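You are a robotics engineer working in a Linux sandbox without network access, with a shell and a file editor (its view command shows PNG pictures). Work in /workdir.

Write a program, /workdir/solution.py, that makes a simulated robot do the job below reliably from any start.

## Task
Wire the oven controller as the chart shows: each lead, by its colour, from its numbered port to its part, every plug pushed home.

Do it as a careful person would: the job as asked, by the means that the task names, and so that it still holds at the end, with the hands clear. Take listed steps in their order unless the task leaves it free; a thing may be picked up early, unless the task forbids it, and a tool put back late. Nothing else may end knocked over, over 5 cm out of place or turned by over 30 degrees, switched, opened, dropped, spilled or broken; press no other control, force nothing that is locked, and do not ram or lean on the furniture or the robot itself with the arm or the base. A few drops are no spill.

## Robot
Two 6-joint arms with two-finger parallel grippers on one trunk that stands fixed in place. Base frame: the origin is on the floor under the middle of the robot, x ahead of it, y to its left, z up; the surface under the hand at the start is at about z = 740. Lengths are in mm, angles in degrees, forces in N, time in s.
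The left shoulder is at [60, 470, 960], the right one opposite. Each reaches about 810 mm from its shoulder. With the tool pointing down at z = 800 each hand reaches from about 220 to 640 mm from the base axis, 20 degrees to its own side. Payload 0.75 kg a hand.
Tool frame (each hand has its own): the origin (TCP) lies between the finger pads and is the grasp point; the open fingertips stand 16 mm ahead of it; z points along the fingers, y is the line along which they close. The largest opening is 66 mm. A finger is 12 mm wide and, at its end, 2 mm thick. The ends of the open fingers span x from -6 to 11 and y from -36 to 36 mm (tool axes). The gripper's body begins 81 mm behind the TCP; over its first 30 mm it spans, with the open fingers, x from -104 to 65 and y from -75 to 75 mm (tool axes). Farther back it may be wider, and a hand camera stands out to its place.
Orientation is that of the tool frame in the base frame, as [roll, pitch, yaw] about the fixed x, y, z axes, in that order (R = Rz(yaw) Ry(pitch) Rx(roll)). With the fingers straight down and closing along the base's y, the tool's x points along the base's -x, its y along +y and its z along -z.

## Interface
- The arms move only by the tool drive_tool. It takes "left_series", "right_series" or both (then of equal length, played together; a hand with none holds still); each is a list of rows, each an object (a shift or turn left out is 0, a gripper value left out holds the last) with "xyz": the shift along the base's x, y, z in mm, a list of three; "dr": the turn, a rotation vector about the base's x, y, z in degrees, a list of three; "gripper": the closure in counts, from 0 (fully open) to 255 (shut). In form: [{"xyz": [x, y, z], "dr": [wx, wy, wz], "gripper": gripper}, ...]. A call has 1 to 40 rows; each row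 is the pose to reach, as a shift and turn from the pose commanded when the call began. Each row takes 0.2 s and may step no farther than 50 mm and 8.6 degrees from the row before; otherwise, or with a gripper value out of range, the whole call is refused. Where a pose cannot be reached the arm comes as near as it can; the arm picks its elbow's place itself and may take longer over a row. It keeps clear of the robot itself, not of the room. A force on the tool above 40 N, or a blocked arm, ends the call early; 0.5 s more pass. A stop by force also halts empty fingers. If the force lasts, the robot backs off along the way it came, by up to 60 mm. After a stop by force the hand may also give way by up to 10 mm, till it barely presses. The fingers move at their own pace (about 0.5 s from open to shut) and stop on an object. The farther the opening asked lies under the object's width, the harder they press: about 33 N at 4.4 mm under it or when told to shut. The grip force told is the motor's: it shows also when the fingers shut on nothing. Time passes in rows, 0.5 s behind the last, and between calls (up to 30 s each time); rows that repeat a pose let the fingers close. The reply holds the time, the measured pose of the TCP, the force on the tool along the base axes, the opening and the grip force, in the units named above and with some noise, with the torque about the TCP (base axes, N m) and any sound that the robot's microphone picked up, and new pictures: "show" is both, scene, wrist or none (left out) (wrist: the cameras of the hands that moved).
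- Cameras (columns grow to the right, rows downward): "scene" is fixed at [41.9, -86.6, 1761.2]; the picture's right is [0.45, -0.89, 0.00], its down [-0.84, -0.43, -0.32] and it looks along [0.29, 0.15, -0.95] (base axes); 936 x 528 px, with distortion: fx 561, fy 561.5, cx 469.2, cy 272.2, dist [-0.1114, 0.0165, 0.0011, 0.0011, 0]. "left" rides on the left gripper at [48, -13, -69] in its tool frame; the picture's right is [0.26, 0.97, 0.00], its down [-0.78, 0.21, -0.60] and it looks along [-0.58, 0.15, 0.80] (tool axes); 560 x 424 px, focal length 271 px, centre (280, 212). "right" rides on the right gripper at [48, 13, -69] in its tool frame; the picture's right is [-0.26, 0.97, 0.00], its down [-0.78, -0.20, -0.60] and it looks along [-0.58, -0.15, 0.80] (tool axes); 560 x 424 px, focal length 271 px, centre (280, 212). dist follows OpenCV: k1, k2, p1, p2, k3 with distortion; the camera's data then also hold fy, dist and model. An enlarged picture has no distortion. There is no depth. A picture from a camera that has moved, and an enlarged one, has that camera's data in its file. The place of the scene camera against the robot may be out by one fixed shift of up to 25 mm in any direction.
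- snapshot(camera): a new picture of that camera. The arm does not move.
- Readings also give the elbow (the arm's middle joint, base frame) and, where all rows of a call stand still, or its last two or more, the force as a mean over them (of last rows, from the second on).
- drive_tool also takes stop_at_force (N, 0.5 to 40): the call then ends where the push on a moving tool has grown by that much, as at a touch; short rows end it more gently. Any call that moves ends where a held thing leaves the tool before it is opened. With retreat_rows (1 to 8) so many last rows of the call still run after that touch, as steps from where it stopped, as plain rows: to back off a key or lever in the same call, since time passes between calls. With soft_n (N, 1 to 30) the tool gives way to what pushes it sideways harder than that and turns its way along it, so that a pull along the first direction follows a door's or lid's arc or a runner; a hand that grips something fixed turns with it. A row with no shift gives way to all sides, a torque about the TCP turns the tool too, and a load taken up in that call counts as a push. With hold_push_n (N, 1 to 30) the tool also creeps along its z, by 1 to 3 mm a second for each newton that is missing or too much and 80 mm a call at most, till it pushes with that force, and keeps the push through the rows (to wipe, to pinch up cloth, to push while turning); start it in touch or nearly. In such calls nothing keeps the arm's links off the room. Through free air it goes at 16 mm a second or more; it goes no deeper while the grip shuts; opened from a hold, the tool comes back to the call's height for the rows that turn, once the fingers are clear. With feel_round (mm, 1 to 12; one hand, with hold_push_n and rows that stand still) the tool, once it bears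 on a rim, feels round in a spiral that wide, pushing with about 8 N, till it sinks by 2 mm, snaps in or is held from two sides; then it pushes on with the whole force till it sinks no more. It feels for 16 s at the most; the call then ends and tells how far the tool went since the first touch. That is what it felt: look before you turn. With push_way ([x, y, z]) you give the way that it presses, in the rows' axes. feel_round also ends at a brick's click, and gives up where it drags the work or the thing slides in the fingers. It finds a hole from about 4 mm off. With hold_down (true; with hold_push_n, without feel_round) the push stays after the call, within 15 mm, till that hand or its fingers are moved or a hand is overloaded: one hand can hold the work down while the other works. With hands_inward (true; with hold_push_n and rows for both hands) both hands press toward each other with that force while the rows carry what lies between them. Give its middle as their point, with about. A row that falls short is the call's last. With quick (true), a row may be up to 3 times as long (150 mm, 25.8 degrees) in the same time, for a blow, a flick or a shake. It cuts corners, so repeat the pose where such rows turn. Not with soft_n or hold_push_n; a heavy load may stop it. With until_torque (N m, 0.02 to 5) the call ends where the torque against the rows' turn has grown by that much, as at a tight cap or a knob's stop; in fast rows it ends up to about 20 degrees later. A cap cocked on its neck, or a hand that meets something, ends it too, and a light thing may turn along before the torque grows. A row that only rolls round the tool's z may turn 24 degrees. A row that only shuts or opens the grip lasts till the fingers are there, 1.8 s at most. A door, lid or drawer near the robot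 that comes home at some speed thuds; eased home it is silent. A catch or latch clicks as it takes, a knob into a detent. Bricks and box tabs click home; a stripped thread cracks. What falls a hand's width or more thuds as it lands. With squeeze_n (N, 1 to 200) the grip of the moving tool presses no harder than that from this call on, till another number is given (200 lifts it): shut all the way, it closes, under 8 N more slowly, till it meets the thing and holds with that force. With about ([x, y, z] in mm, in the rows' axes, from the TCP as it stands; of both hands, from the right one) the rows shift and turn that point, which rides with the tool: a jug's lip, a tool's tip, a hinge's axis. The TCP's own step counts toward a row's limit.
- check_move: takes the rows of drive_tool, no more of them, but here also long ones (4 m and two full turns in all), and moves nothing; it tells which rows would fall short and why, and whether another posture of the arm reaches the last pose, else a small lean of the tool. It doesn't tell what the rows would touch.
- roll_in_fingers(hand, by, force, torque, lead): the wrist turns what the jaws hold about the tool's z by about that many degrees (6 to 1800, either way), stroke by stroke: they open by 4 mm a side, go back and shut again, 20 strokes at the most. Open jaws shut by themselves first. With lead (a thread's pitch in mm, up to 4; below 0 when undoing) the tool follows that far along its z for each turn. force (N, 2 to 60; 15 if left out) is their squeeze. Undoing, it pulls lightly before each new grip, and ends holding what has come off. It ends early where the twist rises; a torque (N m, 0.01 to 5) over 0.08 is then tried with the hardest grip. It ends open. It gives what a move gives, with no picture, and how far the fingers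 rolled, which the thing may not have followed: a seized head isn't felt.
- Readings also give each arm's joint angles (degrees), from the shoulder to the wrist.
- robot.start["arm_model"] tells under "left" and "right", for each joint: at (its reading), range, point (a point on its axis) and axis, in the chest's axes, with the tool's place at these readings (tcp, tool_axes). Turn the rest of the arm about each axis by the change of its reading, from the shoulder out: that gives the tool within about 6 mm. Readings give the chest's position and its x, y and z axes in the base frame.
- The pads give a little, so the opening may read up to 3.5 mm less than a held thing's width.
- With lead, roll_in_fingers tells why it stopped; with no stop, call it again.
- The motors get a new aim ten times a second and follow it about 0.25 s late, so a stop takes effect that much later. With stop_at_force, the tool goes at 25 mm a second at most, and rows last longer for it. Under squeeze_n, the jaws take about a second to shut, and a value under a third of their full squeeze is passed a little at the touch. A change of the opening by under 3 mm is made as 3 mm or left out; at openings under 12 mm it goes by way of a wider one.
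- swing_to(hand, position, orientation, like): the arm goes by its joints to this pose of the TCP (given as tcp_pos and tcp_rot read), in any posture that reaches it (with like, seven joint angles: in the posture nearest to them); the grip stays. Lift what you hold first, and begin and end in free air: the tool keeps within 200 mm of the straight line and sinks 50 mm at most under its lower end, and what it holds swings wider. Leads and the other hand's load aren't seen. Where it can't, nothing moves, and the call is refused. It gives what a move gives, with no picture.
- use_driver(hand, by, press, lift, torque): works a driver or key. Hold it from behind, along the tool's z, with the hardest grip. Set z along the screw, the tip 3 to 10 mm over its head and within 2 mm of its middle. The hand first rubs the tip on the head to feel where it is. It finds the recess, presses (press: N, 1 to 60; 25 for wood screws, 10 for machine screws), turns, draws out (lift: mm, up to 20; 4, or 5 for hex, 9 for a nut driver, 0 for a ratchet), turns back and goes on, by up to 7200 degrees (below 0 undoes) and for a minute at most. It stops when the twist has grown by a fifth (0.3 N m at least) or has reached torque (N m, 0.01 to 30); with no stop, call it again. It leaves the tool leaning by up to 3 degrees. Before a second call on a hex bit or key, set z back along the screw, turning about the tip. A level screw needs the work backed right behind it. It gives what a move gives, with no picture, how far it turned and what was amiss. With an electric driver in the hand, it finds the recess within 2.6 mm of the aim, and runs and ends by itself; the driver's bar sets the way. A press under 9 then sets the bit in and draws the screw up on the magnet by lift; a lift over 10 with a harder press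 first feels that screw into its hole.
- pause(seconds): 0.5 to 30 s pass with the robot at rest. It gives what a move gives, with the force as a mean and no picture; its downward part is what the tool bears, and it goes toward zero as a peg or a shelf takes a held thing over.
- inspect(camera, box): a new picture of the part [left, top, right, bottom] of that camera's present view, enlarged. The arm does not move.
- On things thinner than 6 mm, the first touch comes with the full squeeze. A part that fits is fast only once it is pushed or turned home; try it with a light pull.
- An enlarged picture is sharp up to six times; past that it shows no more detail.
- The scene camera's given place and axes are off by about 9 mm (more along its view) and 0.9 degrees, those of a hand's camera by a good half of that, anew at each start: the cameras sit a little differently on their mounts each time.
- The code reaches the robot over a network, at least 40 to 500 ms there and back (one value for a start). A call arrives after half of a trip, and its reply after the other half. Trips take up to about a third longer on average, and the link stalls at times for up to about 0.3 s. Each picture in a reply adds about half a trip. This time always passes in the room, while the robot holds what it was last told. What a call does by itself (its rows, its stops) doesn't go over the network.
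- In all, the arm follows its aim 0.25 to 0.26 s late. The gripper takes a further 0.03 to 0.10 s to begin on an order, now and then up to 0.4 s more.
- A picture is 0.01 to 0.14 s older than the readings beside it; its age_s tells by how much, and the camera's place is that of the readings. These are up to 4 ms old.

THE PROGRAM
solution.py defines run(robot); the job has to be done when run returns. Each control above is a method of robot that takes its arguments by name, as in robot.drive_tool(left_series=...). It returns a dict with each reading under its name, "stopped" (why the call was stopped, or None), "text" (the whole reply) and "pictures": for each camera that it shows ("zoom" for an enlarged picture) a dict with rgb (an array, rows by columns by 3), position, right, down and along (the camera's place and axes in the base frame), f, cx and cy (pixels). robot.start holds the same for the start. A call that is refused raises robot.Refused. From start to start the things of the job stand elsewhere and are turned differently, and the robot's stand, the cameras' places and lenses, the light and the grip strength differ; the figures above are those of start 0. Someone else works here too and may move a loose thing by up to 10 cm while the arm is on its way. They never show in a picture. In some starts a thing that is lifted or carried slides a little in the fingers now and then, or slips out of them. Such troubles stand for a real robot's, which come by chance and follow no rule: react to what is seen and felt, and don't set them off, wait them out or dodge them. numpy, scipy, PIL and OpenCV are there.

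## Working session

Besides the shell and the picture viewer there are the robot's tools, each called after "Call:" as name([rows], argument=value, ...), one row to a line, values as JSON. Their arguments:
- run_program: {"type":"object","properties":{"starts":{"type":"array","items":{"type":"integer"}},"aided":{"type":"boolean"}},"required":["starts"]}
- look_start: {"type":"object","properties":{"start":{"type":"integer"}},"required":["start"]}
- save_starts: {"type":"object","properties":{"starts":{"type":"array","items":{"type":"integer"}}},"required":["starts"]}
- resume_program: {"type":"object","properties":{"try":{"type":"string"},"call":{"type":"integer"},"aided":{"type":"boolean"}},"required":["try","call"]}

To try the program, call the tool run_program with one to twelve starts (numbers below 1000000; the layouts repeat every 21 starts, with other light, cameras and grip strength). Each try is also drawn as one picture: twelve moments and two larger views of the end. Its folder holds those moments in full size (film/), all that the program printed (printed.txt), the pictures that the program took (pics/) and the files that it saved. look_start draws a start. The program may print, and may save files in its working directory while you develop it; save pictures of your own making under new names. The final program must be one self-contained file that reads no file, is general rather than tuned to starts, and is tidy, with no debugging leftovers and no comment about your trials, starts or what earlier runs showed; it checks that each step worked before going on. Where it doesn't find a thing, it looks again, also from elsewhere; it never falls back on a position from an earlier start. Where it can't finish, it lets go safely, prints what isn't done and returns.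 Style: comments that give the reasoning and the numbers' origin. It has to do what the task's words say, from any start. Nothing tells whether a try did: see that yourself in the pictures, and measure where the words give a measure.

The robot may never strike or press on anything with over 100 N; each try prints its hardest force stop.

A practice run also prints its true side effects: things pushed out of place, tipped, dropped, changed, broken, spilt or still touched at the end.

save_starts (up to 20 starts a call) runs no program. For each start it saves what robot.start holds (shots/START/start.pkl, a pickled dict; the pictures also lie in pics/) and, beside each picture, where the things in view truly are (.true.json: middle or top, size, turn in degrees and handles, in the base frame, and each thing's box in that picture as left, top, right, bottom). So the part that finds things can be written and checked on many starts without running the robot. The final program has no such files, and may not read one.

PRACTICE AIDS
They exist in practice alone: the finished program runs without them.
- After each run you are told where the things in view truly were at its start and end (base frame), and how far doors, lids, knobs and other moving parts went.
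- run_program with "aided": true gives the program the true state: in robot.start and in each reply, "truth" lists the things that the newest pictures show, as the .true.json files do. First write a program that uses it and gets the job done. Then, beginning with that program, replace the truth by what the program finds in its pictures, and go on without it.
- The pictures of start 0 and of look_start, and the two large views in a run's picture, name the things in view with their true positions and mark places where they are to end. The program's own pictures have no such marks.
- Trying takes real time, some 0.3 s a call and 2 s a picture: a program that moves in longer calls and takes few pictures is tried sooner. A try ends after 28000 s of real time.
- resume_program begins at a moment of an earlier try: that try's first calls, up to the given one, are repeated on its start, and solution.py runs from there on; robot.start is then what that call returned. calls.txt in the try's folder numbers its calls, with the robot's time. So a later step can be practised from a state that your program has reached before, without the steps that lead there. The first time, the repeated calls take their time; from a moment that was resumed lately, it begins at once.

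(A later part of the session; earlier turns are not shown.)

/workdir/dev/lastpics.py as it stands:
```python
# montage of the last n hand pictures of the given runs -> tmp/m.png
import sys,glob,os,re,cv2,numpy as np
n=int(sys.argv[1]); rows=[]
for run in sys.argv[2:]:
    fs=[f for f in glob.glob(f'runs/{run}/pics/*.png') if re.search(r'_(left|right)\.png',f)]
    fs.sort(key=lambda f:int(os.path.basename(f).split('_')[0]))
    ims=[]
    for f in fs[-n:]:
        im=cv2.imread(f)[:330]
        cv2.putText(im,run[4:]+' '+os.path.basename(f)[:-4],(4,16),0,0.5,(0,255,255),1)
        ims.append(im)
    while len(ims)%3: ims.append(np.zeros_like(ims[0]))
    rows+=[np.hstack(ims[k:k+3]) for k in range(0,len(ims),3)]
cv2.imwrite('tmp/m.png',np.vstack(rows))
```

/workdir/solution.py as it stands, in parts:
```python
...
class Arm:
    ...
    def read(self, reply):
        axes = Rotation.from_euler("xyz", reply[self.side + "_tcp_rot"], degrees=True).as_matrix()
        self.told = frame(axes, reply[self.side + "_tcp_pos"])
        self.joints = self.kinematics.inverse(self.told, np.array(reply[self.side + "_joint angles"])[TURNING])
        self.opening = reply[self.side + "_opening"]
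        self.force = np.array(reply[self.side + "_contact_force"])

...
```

View /workdir/tmp/m.png

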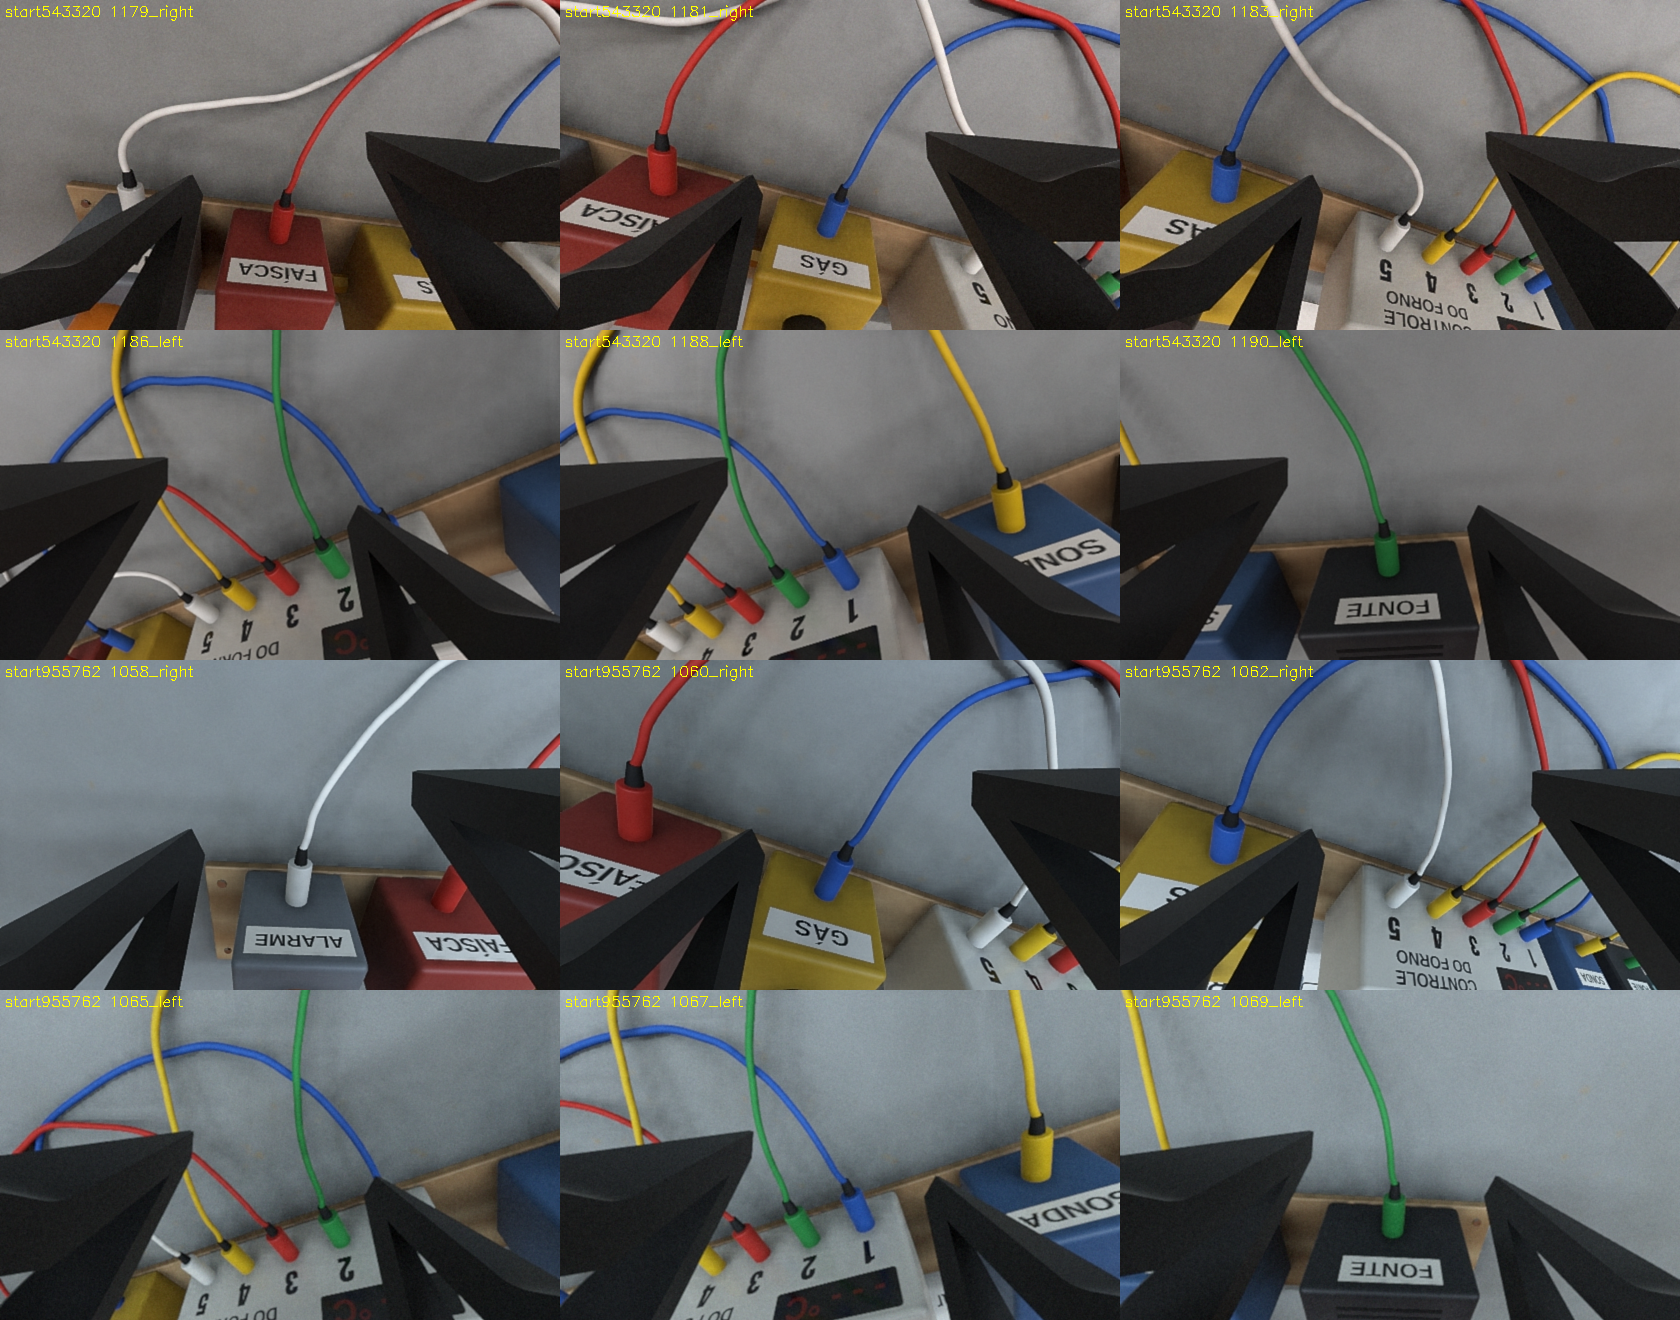

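```bash
cd /workdir && python3 dev/final.py && cp solution.py tmp/final_053.py && diff tmp/final_049.py solution.py; grep -nE "log\(|dump\(|record\(|pickle|open\(|truth|NOW\b|pitch_of" solution.py; grep -niE "trial|layout|earlier run|start [0-9]|debug|todo" solution.py; python3 -c "
import ast,sys
t=ast.parse(open('solution.py').read())
print([ast.unparse(n) for n in t.body if isinstance(n,(ast.Import,ast.ImportFrom))])
import solution; print(solution.run)"; python3 - <<'E'
import numpy as np,glob
used={int(d.split('start')[1]) for d in glob.glob('/workdir/runs/*_start*')}
r=np.random.default_rng(53)
out=[]
for L in (5,7,11,12,13,14,15,16,17,18,19,20):
    while True:
        n=int(r.integers(20,47000))*21+L
        if n not in used: break
    out.append(n)
print(out)
E
```

```text
undefined set()
unused set()
2091 lines
794,795c794,796
<     """The pose of this plug on the table, from close by, or None. A clean match finds 80 % of
<     its outline. One that cords prop up has been misplaced from afar, so other starts are tried."""
---
>     """The pose of this plug, from close by, laid level, or None. A clean match finds 80 % of its
>     outline. One that cords prop up has been misplaced from afar, so other starts are tried. The
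>     picture tells the height to about 3 mm; within that, the plug is taken to lie on the table."""
797c798
<     for x, y, z, heading, pitch in np.random.default_rng(0).normal(size=(40, 5)) * [3, 3, 4, 6, 9]:
---
>     for x, y, z, heading, pitch in np.random.default_rng(0).normal(size=(40, 5)) * [3, 3, 6, 6, 9]:
803c804,807
<     return lying(place) if fit.found >= 35 and fit.share > 0.5 else None
---
>     if fit.found < 35 or fit.share <= 0.5:
>         return None
>     raised = place[2, 3] - BARREL_RADIUS
>     return shifted(lying(place), raised * Z) if raised > 3 else lying(place)
889c893,894
<         landing = eye + (points - eye) * (eye[2] - BARREL_RADIUS) / (eye[2] - points[..., 2:])
---
>         landing, passing = (eye + (points - eye) * (eye[2] - height) / (eye[2] - points[..., 2:])
>                             for height in (BARREL_RADIUS, plug.pose[2, 3]))
892c897
<         own = (colour == plug.colour) & (np.abs(carry(inv(plug.pose), landing)) < (21, 12, 9)).all(-1)
---
>         own = (colour == plug.colour) & (np.abs(carry(inv(plug.pose), passing)) < (21, 12, 9)).all(-1)
1248c1253
<     MOST_WIGGLES = 48  # by then the push has grown to 32 N, about all that the pads hold
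---
>     MOST_WIGGLES = 48  # by then the push is 32 N, which with the joints' friction trips the 40 N stop
1342a1348,1354
>     def crossing(self, plug):
>         """The other leads whose cord runs across this plug, or round its tip.
>         A cord of 4 mm then covers a twentieth of a strip on either side."""
>         strips = [[(x, side * y) for x in range(-20, 57, 2) for y in (8, 10)] for side in (-1, 1)]
>         return [colour for colour, shares in self.colours.items() if colour != plug.colour
>                 and min(TopView.at(shares, flat(plug.pose), strip).mean() for strip in strips) > 0.03]
> 
1504c1516,1518
<                 edges[side] = max(edges[side], *side * ys[colour], *side * sockets + 50)
---
>                 # The room past the last socket is short, and no wired cord comes there.
>                 outermost = max(side * y for y in SOCKETS.values()) + 50
>                 edges[side] = max(edges[side], *np.minimum(side * ys[colour], outermost), *side * sockets + 50)
1508c1522,1523
<         """Of these, the lead to move next, and its bay if it only makes way. The outermost goes first."""
---
>         """Of these, the lead to move next, and its bay if it only makes way. The outermost goes first. But
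>         a plug that is lifted from under a loose cord takes that lead along, so that one is hoisted before it."""
1511c1526,1529
<         return bays.popitem() if bays else (order[0], None)
---
>         due = [order[0], *bays][-1]
>         across = [colour for plug in self.loose(due) for colour in self.table.crossing(plug)]
>         lead = next((colour for colour in across if colour in colours and not self.hoists[colour]), due)
>         return lead, bays.get(lead)
1616c1634,1635
<             costs = (self.lifting(plug, begun) + rising)[:, None, None] + laying + np.abs(ys - plug.pose[1, 3]) / 300
---
>             lifting = self.lifting(plug, begun) + rising + 2 * self.MOVE * len(self.table.crossing(plug))
>             costs = lifting[:, None, None] + laying + np.abs(ys - plug.pose[1, 3]) / 300
106:    r, g, b = np.moveaxis(np.log(np.asarray(rgb, np.float32) + 12), -1, 0)
740:    weakest = np.log(cv2.GaussianBlur(view.rgb, (0, 0), 1).min(2) + 12)
771:    brightness = np.log(view.rgb.mean(2) + 20)
['from collections import Counter, namedtuple', 'from contextlib import suppress', 'from itertools import permutations, product', 'import cv2', 'import numpy as np', 'from scipy.spatial.transform import Rotation']
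<function run at 0x7fa1aabbccc0>
[746555, 11389, 669575, 709686, 799420, 327110, 509853, 920992, 361574, 103842, 129148, 657929]
```

Call:
run_program(starts=[746555,11389,669575,709686,799420,327110,509853,920992,361574,103842,129148,657929])

```text
start 746555: the program ran to its end; ended at 1515 s after 1163 calls; force stops 0; side effects: none; picture: runs/053_start746555/film.png
truly, at the start (base frame, mm): red lead middle [310.0, 274.0, 744.0]; red plug middle [438.0, 301.0, 747.0], turned -89.0 degrees; red plug middle [439.0, 249.0, 747.0], turned -91.0 degrees; white lead middle [328.0, 194.0, 743.0]; white plug middle [460.0, 184.0, 747.0], turned -105.0 degrees; white plug middle [446.0, 134.0, 747.0], turned -105.0 degrees; blue lead middle [320.0, -49.0, 743.0]; blue plug middle [447.0, -20.0, 747.0], turned -89.0 degrees; blue plug middle [448.0, -72.0, 747.0], turned -89.0 degrees; yellow lead middle [265.0, -182.0, 743.0]; yellow plug middle [394.0, -146.0, 747.0], turned -87.0 degrees; yellow plug middle [396.0, -197.0, 747.0], turned -85.0 degrees; green lead middle [305.0, -227.0, 744.0]; green plug middle [433.0, -247.0, 747.0], turned -107.0 degrees; green plug middle [419.0, -293.0, 747.0], turned -114.0 degrees
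truly, at the end (base frame, mm): red lead middle [382.0, -128.0, 758.0]; red plug middle [491.0, 20.0, 780.0], turned -90.0 degrees; red plug middle [491.0, -280.0, 780.0], turned -90.0 degrees; white lead middle [384.0, -216.0, 757.0]; white plug middle [491.0, -60.0, 780.0], turned -90.0 degrees; white plug middle [491.0, -375.0, 780.0], turned -90.0 degrees; blue lead middle [379.0, -36.0, 758.0]; blue plug middle [491.0, -175.0, 780.0], turned 90.0 degrees; blue plug middle [491.0, 100.0, 780.0], turned 90.0 degrees; yellow lead middle [368.0, 91.0, 762.0]; yellow plug middle [491.0, -20.0, 780.0], turned 90.0 degrees; yellow plug middle [491.0, 205.0, 780.0], turned 90.0 degrees; green lead middle [376.0, 190.0, 758.0]; green plug middle [491.0, 330.0, 780.0], turned -90.0 degrees; green plug middle [491.0, 60.0, 780.0], turned -90.0 degrees
All ten plugs are home.

start 11389: the program ran to its end; ended at 1643 s after 1071 calls; force stops 1, the hardest at 40 N; side effects: none; picture: runs/053_start11389/film.png
truly, at the start (base frame, mm): red lead middle [317.0, 230.0, 743.0]; red plug middle [413.0, 319.0, 747.0], turned -58.0 degrees; red plug middle [440.0, 275.0, 747.0], turned -58.0 degrees; white lead middle [299.0, 86.0, 744.0]; white plug middle [402.0, 170.0, 747.0], turned -62.0 degrees; white plug middle [426.0, 124.0, 747.0], turned -61.0 degrees; blue lead middle [264.0, 104.0, 744.0]; blue plug middle [390.0, 57.0, 747.0], turned -121.0 degrees; blue plug middle [357.0, 19.0, 747.0], turned -121.0 degrees; yellow lead middle [322.0, -140.0, 743.0]; yellow plug middle [451.0, -169.0, 747.0], turned -114.0 degrees; yellow plug middle [430.0, -216.0, 747.0], turned -114.0 degrees; green lead middle [293.0, -333.0, 743.0];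 green plug middle [414.0, -285.0, 747.0], turned -80.0 degrees; green plug middle [423.0, -336.0, 747.0], turned -80.0 degrees
truly, at the end (base frame, mm): red lead middle [382.0, -128.0, 757.0]; red plug middle [491.0, 20.0, 780.0], turned -90.0 degrees; red plug middle [491.0, -280.0, 780.0], turned -90.0 degrees; white lead middle [384.0, -215.0, 760.0]; white plug middle [491.0, -375.0, 780.0], turned 90.0 degrees; white plug middle [491.0, -60.0, 780.0], turned 90.0 degrees; blue lead middle [380.0, -38.0, 757.0]; blue plug middle [491.0, -175.0, 780.0], turned 90.0 degrees; blue plug middle [491.0, 100.0, 780.0], turned 90.0 degrees; yellow lead middle [369.0, 84.0, 756.0]; yellow plug middle [491.0, 205.0, 780.0], turned -90.0 degrees; yellow plug middle [491.0, -20.0, 780.0], turned -90.0 degrees; green lead middle [376.0, 195.0, 758.0]; green plug middle [491.0, 330.0, 780.0], turned -90.0 degrees; green plug middle [491.0, 60.0, 780.0], turned -90.0 degrees
All ten plugs are home.

start 669575: the program ran to its end; ended at 1852 s after 1045 calls; force stops 1, the hardest at 40 N; side effects: none; picture: runs/053_start669575/film.png
truly, at the start (base frame, mm): red lead middle [323.0, 230.0, 743.0]; red plug middle [423.0, 314.0, 747.0], turned -62.0 degrees; red plug middle [449.0, 269.0, 747.0], turned -62.0 degrees; white lead middle [312.0, 176.0, 745.0]; white plug middle [440.0, 145.0, 747.0], turned -114.0 degrees; white plug middle [421.0, 99.0, 747.0], turned -110.0 degrees; blue lead middle [324.0, 9.0, 743.0]; blue plug middle [447.0, -34.0, 747.0], turned -121.0 degrees; blue plug middle [421.0, -78.0, 747.0], turned -121.0 degrees; yellow lead middle [301.0, -144.0, 743.0]; yellow plug middle [430.0, -172.0, 747.0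], turned -113.0 degrees; yellow plug middle [410.0, -219.0, 747.0], turned -113.0 degrees; green lead middle [314.0, -292.0, 743.0]; green plug middle [444.0, -301.0, 747.0], turned -105.0 degrees; green plug middle [431.0, -351.0, 747.0], turned -105.0 degrees
truly, at the end (base frame, mm): red lead middle [382.0, -128.0, 757.0]; red plug middle [491.0, 20.0, 780.0], turned -90.0 degrees; red plug middle [491.0, -280.0, 780.0], turned -90.0 degrees; white lead middle [419.0, -212.0, 767.0]; white plug middle [491.0, -375.0, 780.0], turned -90.0 degrees; white plug middle [491.0, -60.0, 780.0], turned -90.0 degrees; blue lead middle [379.0, -37.0, 755.0]; blue plug middle [491.0, 100.0, 780.0], turned -90.0 degrees; blue plug middle [491.0, -175.0, 780.0], turned -90.0 degrees; yellow lead middle [368.0, 89.0, 755.0]; yellow plug middle [491.0, 205.0, 780.0], turned -90.0 degrees; yellow plug middle [491.0, -20.0, 780.0], turned -90.0 degrees; green lead middle [376.0, 192.0, 758.0]; green plug middle [491.0, 330.0, 780.0], turned -90.0 degrees; green plug middle [491.0, 60.0, 780.0], turned -90.0 degrees
All ten plugs are home.

start 709686: the program ran to its end; ended at 1522 s after 1050 calls; force stops 0; side effects: none; picture: runs/053_start709686/film.png
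truly, at the start (base frame, mm): red lead middle [256.0, 330.0, 743.0]; red plug middle [380.0, 371.0, 747.0], turned -83.0 degrees; red plug middle [386.0, 319.0, 747.0], turned -83.0 degrees; white lead middle [291.0, 125.0, 743.0]; white plug middle [422.0, 139.0, 747.0], turned -95.0 degrees; white plug middle [418.0, 88.0, 747.0], turned -95.0 degrees; blue lead middle [288.0, -129.0, 745.0]; blue plug middle [393.0, -45.0, 747.0], turned -64.0 degrees; blue plug middle [412.0, -99.0, 747.0], turned -63.0 degrees; yellow lead middle [315.0, -217.0, 743.0]; yellow plug middle [449.0, -186.0, 747.0], turned -89.0 degrees; yellow plug middle [441.0, -239.0, 747.0], turned -85.0 degrees; green lead middle [315.0, -259.0, 745.0]; green plug middle [438.0, -303.0, 747.0], turned -122.0 degrees; green plug middle [409.0, -347.0, 747.0], turned -122.0 degrees
truly, at the end (base frame, mm): red lead middle [382.0, -126.0, 760.0]; red plug middle [491.0, 20.0, 780.0], turned -90.0 degrees; red plug middle [491.0, -280.0, 780.0], turned -90.0 degrees; white lead middle [384.0, -217.0, 757.0]; white plug middle [491.0, -60.0, 780.0], turned -90.0 degrees; white plug middle [491.0, -375.0, 780.0], turned -90.0 degrees; blue lead middle [378.0, -38.0, 755.0]; blue plug middle [491.0, 100.0, 780.0], turned -90.0 degrees; blue plug middle [491.0, -175.0, 780.0], turned -90.0 degrees; yellow lead middle [369.0, 93.0, 758.0]; yellow plug middle [491.0, -20.0, 780.0], turned 90.0 degrees; yellow plug middle [491.0, 205.0, 780.0], turned 90.0 degrees; green lead middle [376.0, 192.0, 758.0]; green plug middle [491.0, 330.0, 780.0], turned -90.0 degrees; green plug middle [491.0, 60.0, 780.0], turned -90.0 degrees
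All ten plugs are home.

start 799420: the program ran to its end; ended at 1381 s after 1090 calls; force stops 0; side effects: none; picture: runs/053_start799420/film.png
truly, at the start (base frame, mm): red lead middle [324.0, 409.0, 743.0]; red plug middle [443.0, 463.0, 747.0], turned -77.0 degrees; red plug middle [455.0, 413.0, 747.0], turned -77.0 degrees; white lead middle [374.0, 229.0, 743.0]; white plug middle [507.0, 222.0, 747.0], turned -104.0 degrees; white plug middle [494.0, 171.0, 747.0], turned -104.0 degrees; blue lead middle [338.0, 28.0, 743.0]; blue plug middle [440.0, 109.0, 747.0], turned -63.0 degrees; blue plug middle [463.0, 63.0, 747.0], turned -63.0 degrees; yellow lead middle [341.0, -110.0, 743.0]; yellow plug middle [433.0, -15.0, 747.0], turned -55.0 degrees; yellow plug middle [462.0, -57.0, 747.0], turned -55.0 degrees; green lead middle [260.0, -152.0, 742.0]; green plug middle [381.0, -203.0, 747.0], turned -121.0 degrees; green plug middle [352.0, -245.0, 747.0], turned -126.0 degrees
truly, at the end (base frame, mm): red lead middle [432.0, -28.0, 758.0]; red plug middle [541.0, 120.0, 780.0], turned -90.0 degrees; red plug middle [541.0, -180.0, 780.0], turned -90.0 degrees; white lead middle [434.0, -114.0, 757.0]; white plug middle [541.0, 40.0, 780.0], turned -90.0 degrees; white plug middle [541.0, -275.0, 780.0], turned -90.0 degrees; blue lead middle [429.0, 62.0, 758.0]; blue plug middle [541.0, -75.0, 780.0], turned 90.0 degrees; blue plug middle [541.0, 200.0, 780.0], turned 90.0 degrees; yellow lead middle [417.0, 192.0, 756.0]; yellow plug middle [541.0, 305.0, 780.0], turned -90.0 degrees; yellow plug middle [541.0, 80.0, 780.0], turned -90.0 degrees; green lead middle [425.0, 292.0, 758.0]; green plug middle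 [541.0, 430.0, 780.0], turned -90.0 degrees; green plug middle [541.0, 160.0, 780.0], turned -90.0 degrees
All ten plugs are home.

start 327110: the program ran to its end; ended at 1757 s after 1018 calls; force stops 1, the hardest at 40 N; side effects: none; picture: runs/053_start327110/film.png
truly, at the start (base frame, mm): red lead middle [323.0, 191.0, 743.0]; red plug middle [420.0, 277.0, 747.0], turned -62.0 degrees; red plug middle [448.0, 230.0, 747.0], turned -65.0 degrees; white lead middle [356.0, 173.0, 744.0]; white plug middle [496.0, 175.0, 747.0], turned -104.0 degrees; white plug middle [469.0, 115.0, 747.0], turned -100.0 degrees; blue lead middle [298.0, 5.0, 743.0]; blue plug middle [427.0, 18.0, 747.0], turned -96.0 degrees; blue plug middle [422.0, -33.0, 747.0], turned -96.0 degrees; yellow lead middle [325.0, -199.0, 743.0]; yellow plug middle [440.0, -133.0, 747.0], turned -71.0 degrees; yellow plug middle [456.0, -181.0, 747.0], turned -71.0 degrees; green lead middle [361.0, -278.0, 744.0]; green plug middle [492.0, -280.0, 747.0], turned -102.0 degrees; green plug middle [481.0, -331.0, 747.0], turned -102.0 degrees
truly, at the end (base frame, mm): red lead middle [432.0, -130.0, 758.0]; red plug middle [541.0, 20.0, 780.0], turned -90.0 degrees; red plug middle [541.0, -280.0, 780.0], turned -89.0 degrees; white lead middle [447.0, -212.0, 772.0]; white plug middle [541.0, -60.0, 780.0], turned 90.0 degrees; white plug middle [541.0, -375.0, 780.0], turned 90.0 degrees; blue lead middle [428.0, -36.0, 755.0]; blue plug middle [541.0, 100.0, 780.0], turned -90.0 degrees; blue plug middle [541.0, -175.0, 780.0], turned -90.0 degrees; yellow lead middle [418.0, 92.0, 756.0]; yellow plug middle [541.0, 205.0, 780.0], turned -90.0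 degrees; yellow plug middle [541.0, -20.0, 780.0], turned -90.0 degrees; green lead middle [425.0, 193.0, 759.0]; green plug middle [541.0, 330.0, 780.0], turned -90.0 degrees; green plug middle [541.0, 60.0, 780.0], turned -90.0 degrees
All ten plugs are home.

start 509853: the program ran to its end; ended at 1663 s after 1125 calls; force stops 0; side effects: none; picture: runs/053_start509853/film.png
truly, at the start (base frame, mm): red lead middle [281.0, 380.0, 742.0]; red plug middle [412.0, 380.0, 747.0], turned -101.0 degrees; red plug middle [402.0, 330.0, 747.0], turned -101.0 degrees; white lead middle [326.0, 115.0, 743.0]; white plug middle [435.0, 191.0, 747.0], turned -67.0 degrees; white plug middle [454.0, 143.0, 747.0], turned -65.0 degrees; blue lead middle [359.0, 45.0, 744.0]; blue plug middle [484.0, 85.0, 747.0], turned -84.0 degrees; blue plug middle [489.0, 33.0, 747.0], turned -84.0 degrees; yellow lead middle [343.0, -79.0, 743.0]; yellow plug middle [461.0, -20.0, 747.0], turned -75.0 degrees; yellow plug middle [475.0, -70.0, 747.0], turned -75.0 degrees; green lead middle [326.0, -333.0, 743.0]; green plug middle [443.0, -274.0, 747.0], turned -75.0 degrees; green plug middle [456.0, -324.0, 747.0], turned -75.0 degrees
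truly, at the end (base frame, mm): red lead middle [432.0, -77.0, 757.0]; red plug middle [541.0, 70.0, 780.0], turned -90.0 degrees; red plug middle [541.0, -230.0, 780.0], turned -90.0 degrees; white lead middle [466.0, -164.0, 768.0]; white plug middle [541.0, -325.0, 780.0], turned -90.0 degrees; white plug middle [541.0, -10.0, 780.0], turned -90.0 degrees; blue lead middle [429.0, 11.0, 758.0]; blue plug middle [541.0, -125.0, 780.0], turned 90.0 degrees; blue plug middle [541.0, 150.0, 780.0], turned 90.0 degrees; yellow lead middle [417.0, 140.0, 756.0]; yellow plug middle [541.0, 255.0, 780.0], turned -90.0 degrees; yellow plug middle [541.0, 30.0, 780.0], turned -90.0 degrees; green lead middle [425.0, 242.0, 759.0]; green plug middle [541.0, 380.0, 780.0], turned -90.0 degrees; green plug middle [541.0, 110.0, 780.0], turned -90.0 degrees
All ten plugs are home.

start 920992: the program ran to its end; ended at 1534 s after 1106 calls; force stops 0; side effects: none; picture: runs/053_start920992/film.png
truly, at the start (base frame, mm): red lead middle [346.0, 442.0, 743.0]; red plug middle [470.0, 483.0, 747.0], turned -83.0 degrees; red plug middle [476.0, 432.0, 747.0], turned -83.0 degrees; white lead middle [321.0, 182.0, 744.0]; white plug middle [450.0, 218.0, 747.0], turned -82.0 degrees; white plug middle [451.0, 165.0, 747.0], turned -87.0 degrees; blue lead middle [325.0, 134.0, 744.0]; blue plug middle [454.0, 97.0, 747.0], turned -114.0 degrees; blue plug middle [425.0, 61.0, 747.0], turned -113.0 degrees; yellow lead middle [395.0, -104.0, 743.0]; yellow plug middle [488.0, -9.0, 747.0], turned -56.0 degrees; yellow plug middle [516.0, -52.0, 747.0], turned -55.0 degrees; green lead middle [362.0, -327.0, 743.0]; green plug middle [471.0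, -256.0, 747.0], turned -69.0 degrees; green plug middle [490.0, -304.0, 747.0], turned -69.0 degrees
truly, at the end (base frame, mm): red lead middle [432.0, -28.0, 759.0]; red plug middle [541.0, -180.0, 780.0], turned -90.0 degrees; white lead middle [434.0, -116.0, 757.0]; white plug middle [541.0, 40.0, 780.0], turned -90.0 degrees; white plug middle [541.0, -275.0, 780.0], turned -90.0 degrees; blue lead middle [429.0, 62.0, 758.0]; blue plug middle [541.0, -75.0, 780.0], turned 90.0 degrees; yellow lead middle [418.0, 193.0, 756.0]; yellow plug middle [541.0, 305.0, 780.0], turned -90.0 degrees; green lead middle [426.0, 293.0, 761.0]; green plug middle [541.0, 430.0, 780.0], turned 90.0 degrees
All ten plugs are home.

start 361574: the program ran to its end; ended at 1458 s after 1113 calls; force stops 0; side effects: none; picture: runs/053_start361574/film.png
truly, at the start (base frame, mm): red lead middle [318.0, 220.0, 743.0]; red plug middle [427.0, 291.0, 747.0], turned -68.0 degrees; red plug middle [447.0, 243.0, 747.0], turned -68.0 degrees; white lead middle [283.0, 164.0, 744.0]; white plug middle [416.0, 154.0, 747.0], turned -104.0 degrees; white plug middle [401.0, 104.0, 747.0], turned -106.0 degrees; blue lead middle [310.0, -102.0, 743.0]; blue plug middle [400.0, -12.0, 747.0], turned -59.0 degrees; blue plug middle [434.0, -52.0, 747.0], turned -58.0 degrees; yellow lead middle [322.0, -120.0, 744.0]; yellow plug middle [460.0, -137.0, 747.0], turned -101.0 degrees; yellow plug middle [429.0, -191.0, 747.0], turned -115.0 degrees; green lead middle [314.0, -391.0, 743.0]; green plug middle [414.0, -306.0, 747.0], turned -61.0 degrees; green plug middle [439.0, -352.0, 747.0], turned -61.0 degrees
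truly, at the end (base frame, mm): red lead middle [384.0, -127.0, 755.0]; red plug middle [491.0, 20.0, 780.0], turned -90.0 degrees; red plug middle [491.0, -280.0, 780.0], turned -90.0 degrees; white lead middle [386.0, -206.0, 760.0]; white plug middle [491.0, -60.0, 780.0], turned 90.0 degrees; blue lead middle [402.0, -57.0, 768.0]; blue plug middle [491.0, -175.0, 780.0], turned -90.0 degrees; blue plug middle [491.0, 100.0, 780.0], turned -90.0 degrees; yellow lead middle [368.0, 88.0, 755.0]; yellow plug middle [491.0, 205.0, 780.0], turned -90.0 degrees; yellow plug middle [491.0, -20.0, 780.0], turned -90.0 degrees; green lead middle [376.0, 192.0, 758.0]; green plug middle [491.0, 330.0, 780.0], turned -90.0 degrees; green plug middle [491.0, 60.0, 780.0], turned -90.0 degrees
All ten plugs are home.

start 103842: the program ran to its end; ended at 1497 s after 994 calls; force stops 0; side effects: none; picture: runs/053_start103842/film.png
truly, at the start (base frame, mm): red lead middle [314.0, 342.0, 743.0]; red plug middle [427.0, 408.0, 747.0], turned -71.0 degrees; red plug middle [443.0, 359.0, 747.0], turned -71.0 degrees; white lead middle [359.0, 185.0, 743.0]; white plug middle [467.0, 262.0, 747.0], turned -66.0 degrees; white plug middle [488.0, 215.0, 747.0], turned -66.0 degrees; blue lead middle [350.0, 15.0, 744.0]; blue plug middle [425.0, 111.0, 747.0], turned -54.0 degrees; blue plug middle [486.0, 65.0, 747.0], turned -61.0 degrees; yellow lead middle [337.0, -17.0, 743.0]; yellow plug middle [464.0, -56.0, 747.0], turned -119.0 degrees; yellow plug middle [439.0, -102.0, 747.0], turned -118.0 degrees; green lead middle [298.0, -261.0, 743.0]; green plug middle [427.0, -279.0, 747.0], turned -109.0 degrees; green plug middle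 [410.0, -328.0, 747.0], turned -109.0 degrees
truly, at the end (base frame, mm): red lead middle [432.0, -78.0, 758.0]; red plug middle [541.0, 70.0, 780.0], turned -90.0 degrees; red plug middle [541.0, -230.0, 780.0], turned -90.0 degrees; white lead middle [434.0, -165.0, 757.0]; white plug middle [541.0, -10.0, 780.0], turned -90.0 degrees; white plug middle [541.0, -325.0, 780.0], turned -90.0 degrees; blue lead middle [429.0, 14.0, 757.0]; blue plug middle [541.0, -125.0, 780.0], turned 90.0 degrees; blue plug middle [541.0, 150.0, 780.0], turned 90.0 degrees; yellow lead middle [417.0, 141.0, 756.0]; yellow plug middle [541.0, 255.0, 780.0], turned -90.0 degrees; yellow plug middle [541.0, 30.0, 780.0], turned -90.0 degrees; green lead middle [425.0, 243.0, 758.0]; green plug middle [541.0, 380.0, 780.0], turned -90.0 degrees; green plug middle [541.0, 110.0, 780.0], turned -90.0 degrees
All ten plugs are home.

start 129148: the program ran to its end; ended at 1572 s after 1160 calls; force stops 0; side effects: none; picture: runs/053_start129148/film.png
truly, at the start (base frame, mm): red lead middle [259.0, 357.0, 741.0]; red plug middle [387.0, 380.0, 747.0], turned -91.0 degrees; red plug middle [386.0, 330.0, 747.0], turned -91.0 degrees; white lead middle [333.0, 173.0, 744.0]; white plug middle [460.0, 210.0, 747.0], turned -86.0 degrees; white plug middle [465.0, 158.0, 747.0], turned -84.0 degrees; blue lead middle [372.0, 76.0, 743.0]; blue plug middle [501.0, 97.0, 747.0], turned -94.0 degrees; blue plug middle [499.0, 45.0, 747.0], turned -92.0 degrees; yellow lead middle [301.0, -115.0, 744.0]; yellow plug middle [396.0, -24.0, 747.0], turned -55.0 degrees; yellow plug middle [427.0, -66.0, 747.0], turned -55.0 degrees; green lead middle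 [305.0, -199.0, 744.0]; green plug middle [435.0, -206.0, 747.0], turned -105.0 degrees; green plug middle [423.0, -257.0, 747.0], turned -104.0 degrees
truly, at the end (base frame, mm): red lead middle [432.0, -26.0, 761.0]; red plug middle [541.0, 120.0, 780.0], turned -90.0 degrees; red plug middle [541.0, -180.0, 780.0], turned -90.0 degrees; white lead middle [434.0, -114.0, 757.0]; white plug middle [541.0, 40.0, 780.0], turned -90.0 degrees; white plug middle [541.0, -275.0, 780.0], turned -90.0 degrees; blue lead middle [429.0, 62.0, 758.0]; blue plug middle [541.0, -75.0, 780.0], turned 90.0 degrees; blue plug middle [541.0, 200.0, 780.0], turned 90.0 degrees; yellow lead middle [419.0, 193.0, 758.0]; yellow plug middle [541.0, 80.0, 780.0], turned 90.0 degrees; yellow plug middle [541.0, 305.0, 780.0], turned 90.0 degrees; green lead middle [444.0, 298.0, 779.0]; green plug middle [541.0, 430.0, 780.0], turned 90.0 degrees; green plug middle [541.0, 160.0, 780.0], turned 90.0 degrees
All ten plugs are home.

start 657929: the program ran to its end; ended at 1303 s after 1015 calls; force stops 0; side effects: none; picture: runs/053_start657929/film.png
truly, at the start (base frame, mm): red lead middle [324.0, 338.0, 743.0]; red plug middle [448.0, 379.0, 747.0], turned -83.0 degrees; red plug middle [454.0, 328.0, 747.0], turned -83.0 degrees; white lead middle [309.0, 164.0, 744.0]; white plug middle [443.0, 172.0, 747.0], turned -95.0 degrees; white plug middle [432.0, 119.0, 747.0], turned -100.0 degrees; blue lead middle [284.0, 76.0, 743.0]; blue plug middle [414.0, 55.0, 747.0], turned -107.0 degrees; blue plug middle [395.0, 7.0, 747.0], turned -112.0 degrees; yellow lead middle [278.0, -60.0, 743.0]; yellow plug middle [411.0, -53.0, 747.0], turned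 -98.0 degrees; yellow plug middle [403.0, -105.0, 747.0], turned -98.0 degrees; green lead middle [268.0, -241.0, 743.0]; green plug middle [398.0, -259.0, 747.0], turned -109.0 degrees; green plug middle [380.0, -308.0, 747.0], turned -109.0 degrees; wiring chart middle [730.0, 180.0, 873.0], turned -89.0 degrees
truly, at the end (base frame, mm): red lead middle [383.0, -74.0, 757.0]; red plug middle [491.0, 70.0, 780.0], turned -90.0 degrees; white lead middle [384.0, -166.0, 755.0]; white plug middle [491.0, -325.0, 780.0], turned -90.0 degrees; blue lead middle [409.0, 0.0, 770.0]; blue plug middle [491.0, 150.0, 780.0], turned -90.0 degrees; yellow lead middle [367.0, 145.0, 757.0]; yellow plug middle [491.0, 255.0, 780.0], turned -90.0 degrees; yellow plug middle [491.0, 30.0, 780.0], turned -91.0 degrees; green lead middle [376.0, 243.0, 758.0]; green plug middle [491.0, 380.0, 780.0], turned -90.0 degrees; green plug middle [491.0, 110.0, 780.0], turned -90.0 degrees
All ten plugs are home.
```

```bash
cd /workdir && cmp solution.py tmp/final_053.py && echo "solution.py == final_053" && cat runs/053_*/printed.txt | sort | uniq -c && python3 dev/lastpics.py 6 053_start920992 053_start657929 && cp tmp/m.png tmp/m1.png && python3 dev/lastpics.py 6 053_start361574 && cp tmp/m.png tmp/m2.png
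```

```text
solution.py == final_053
     12 All ten plugs are home.
```

View /workdir/tmp/m1.png

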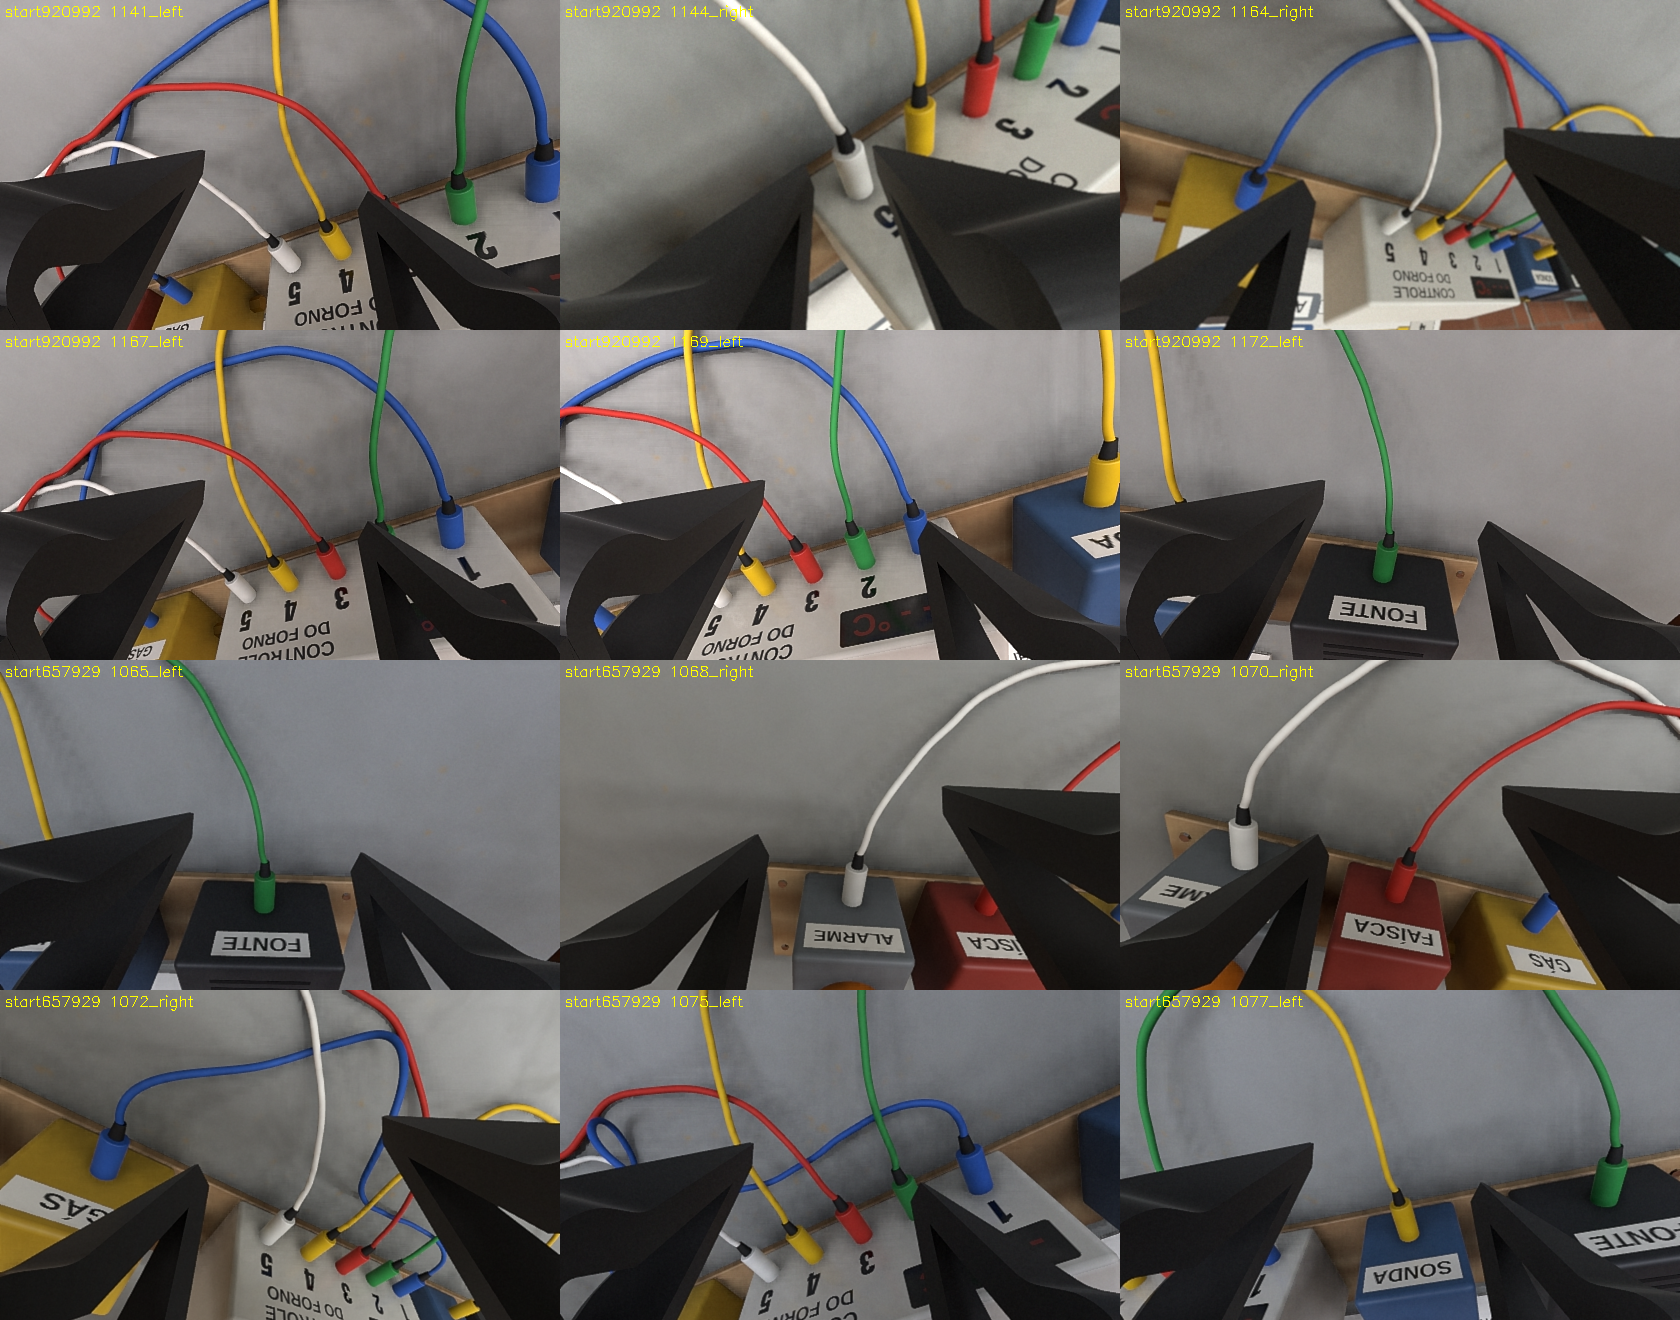

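View /workdir/tmp/m2.png

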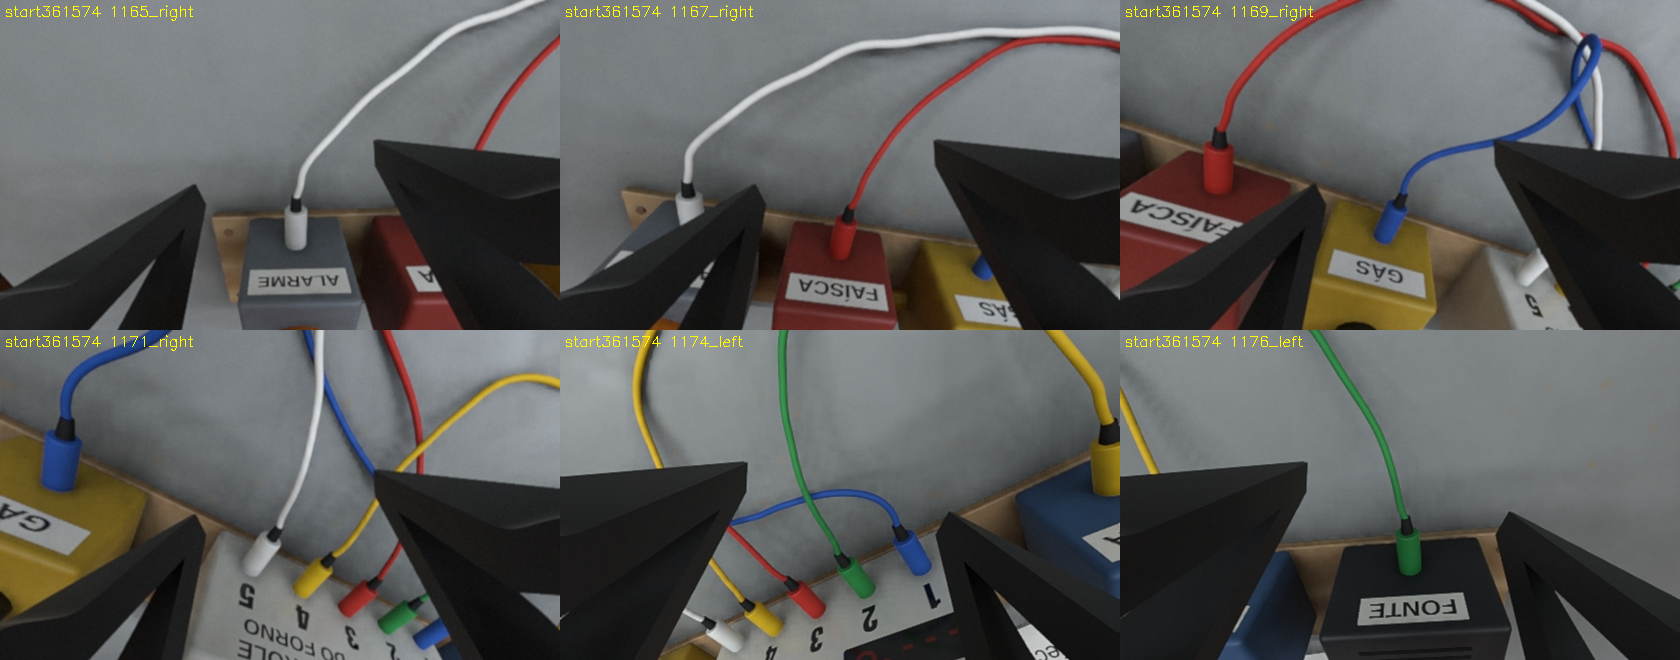

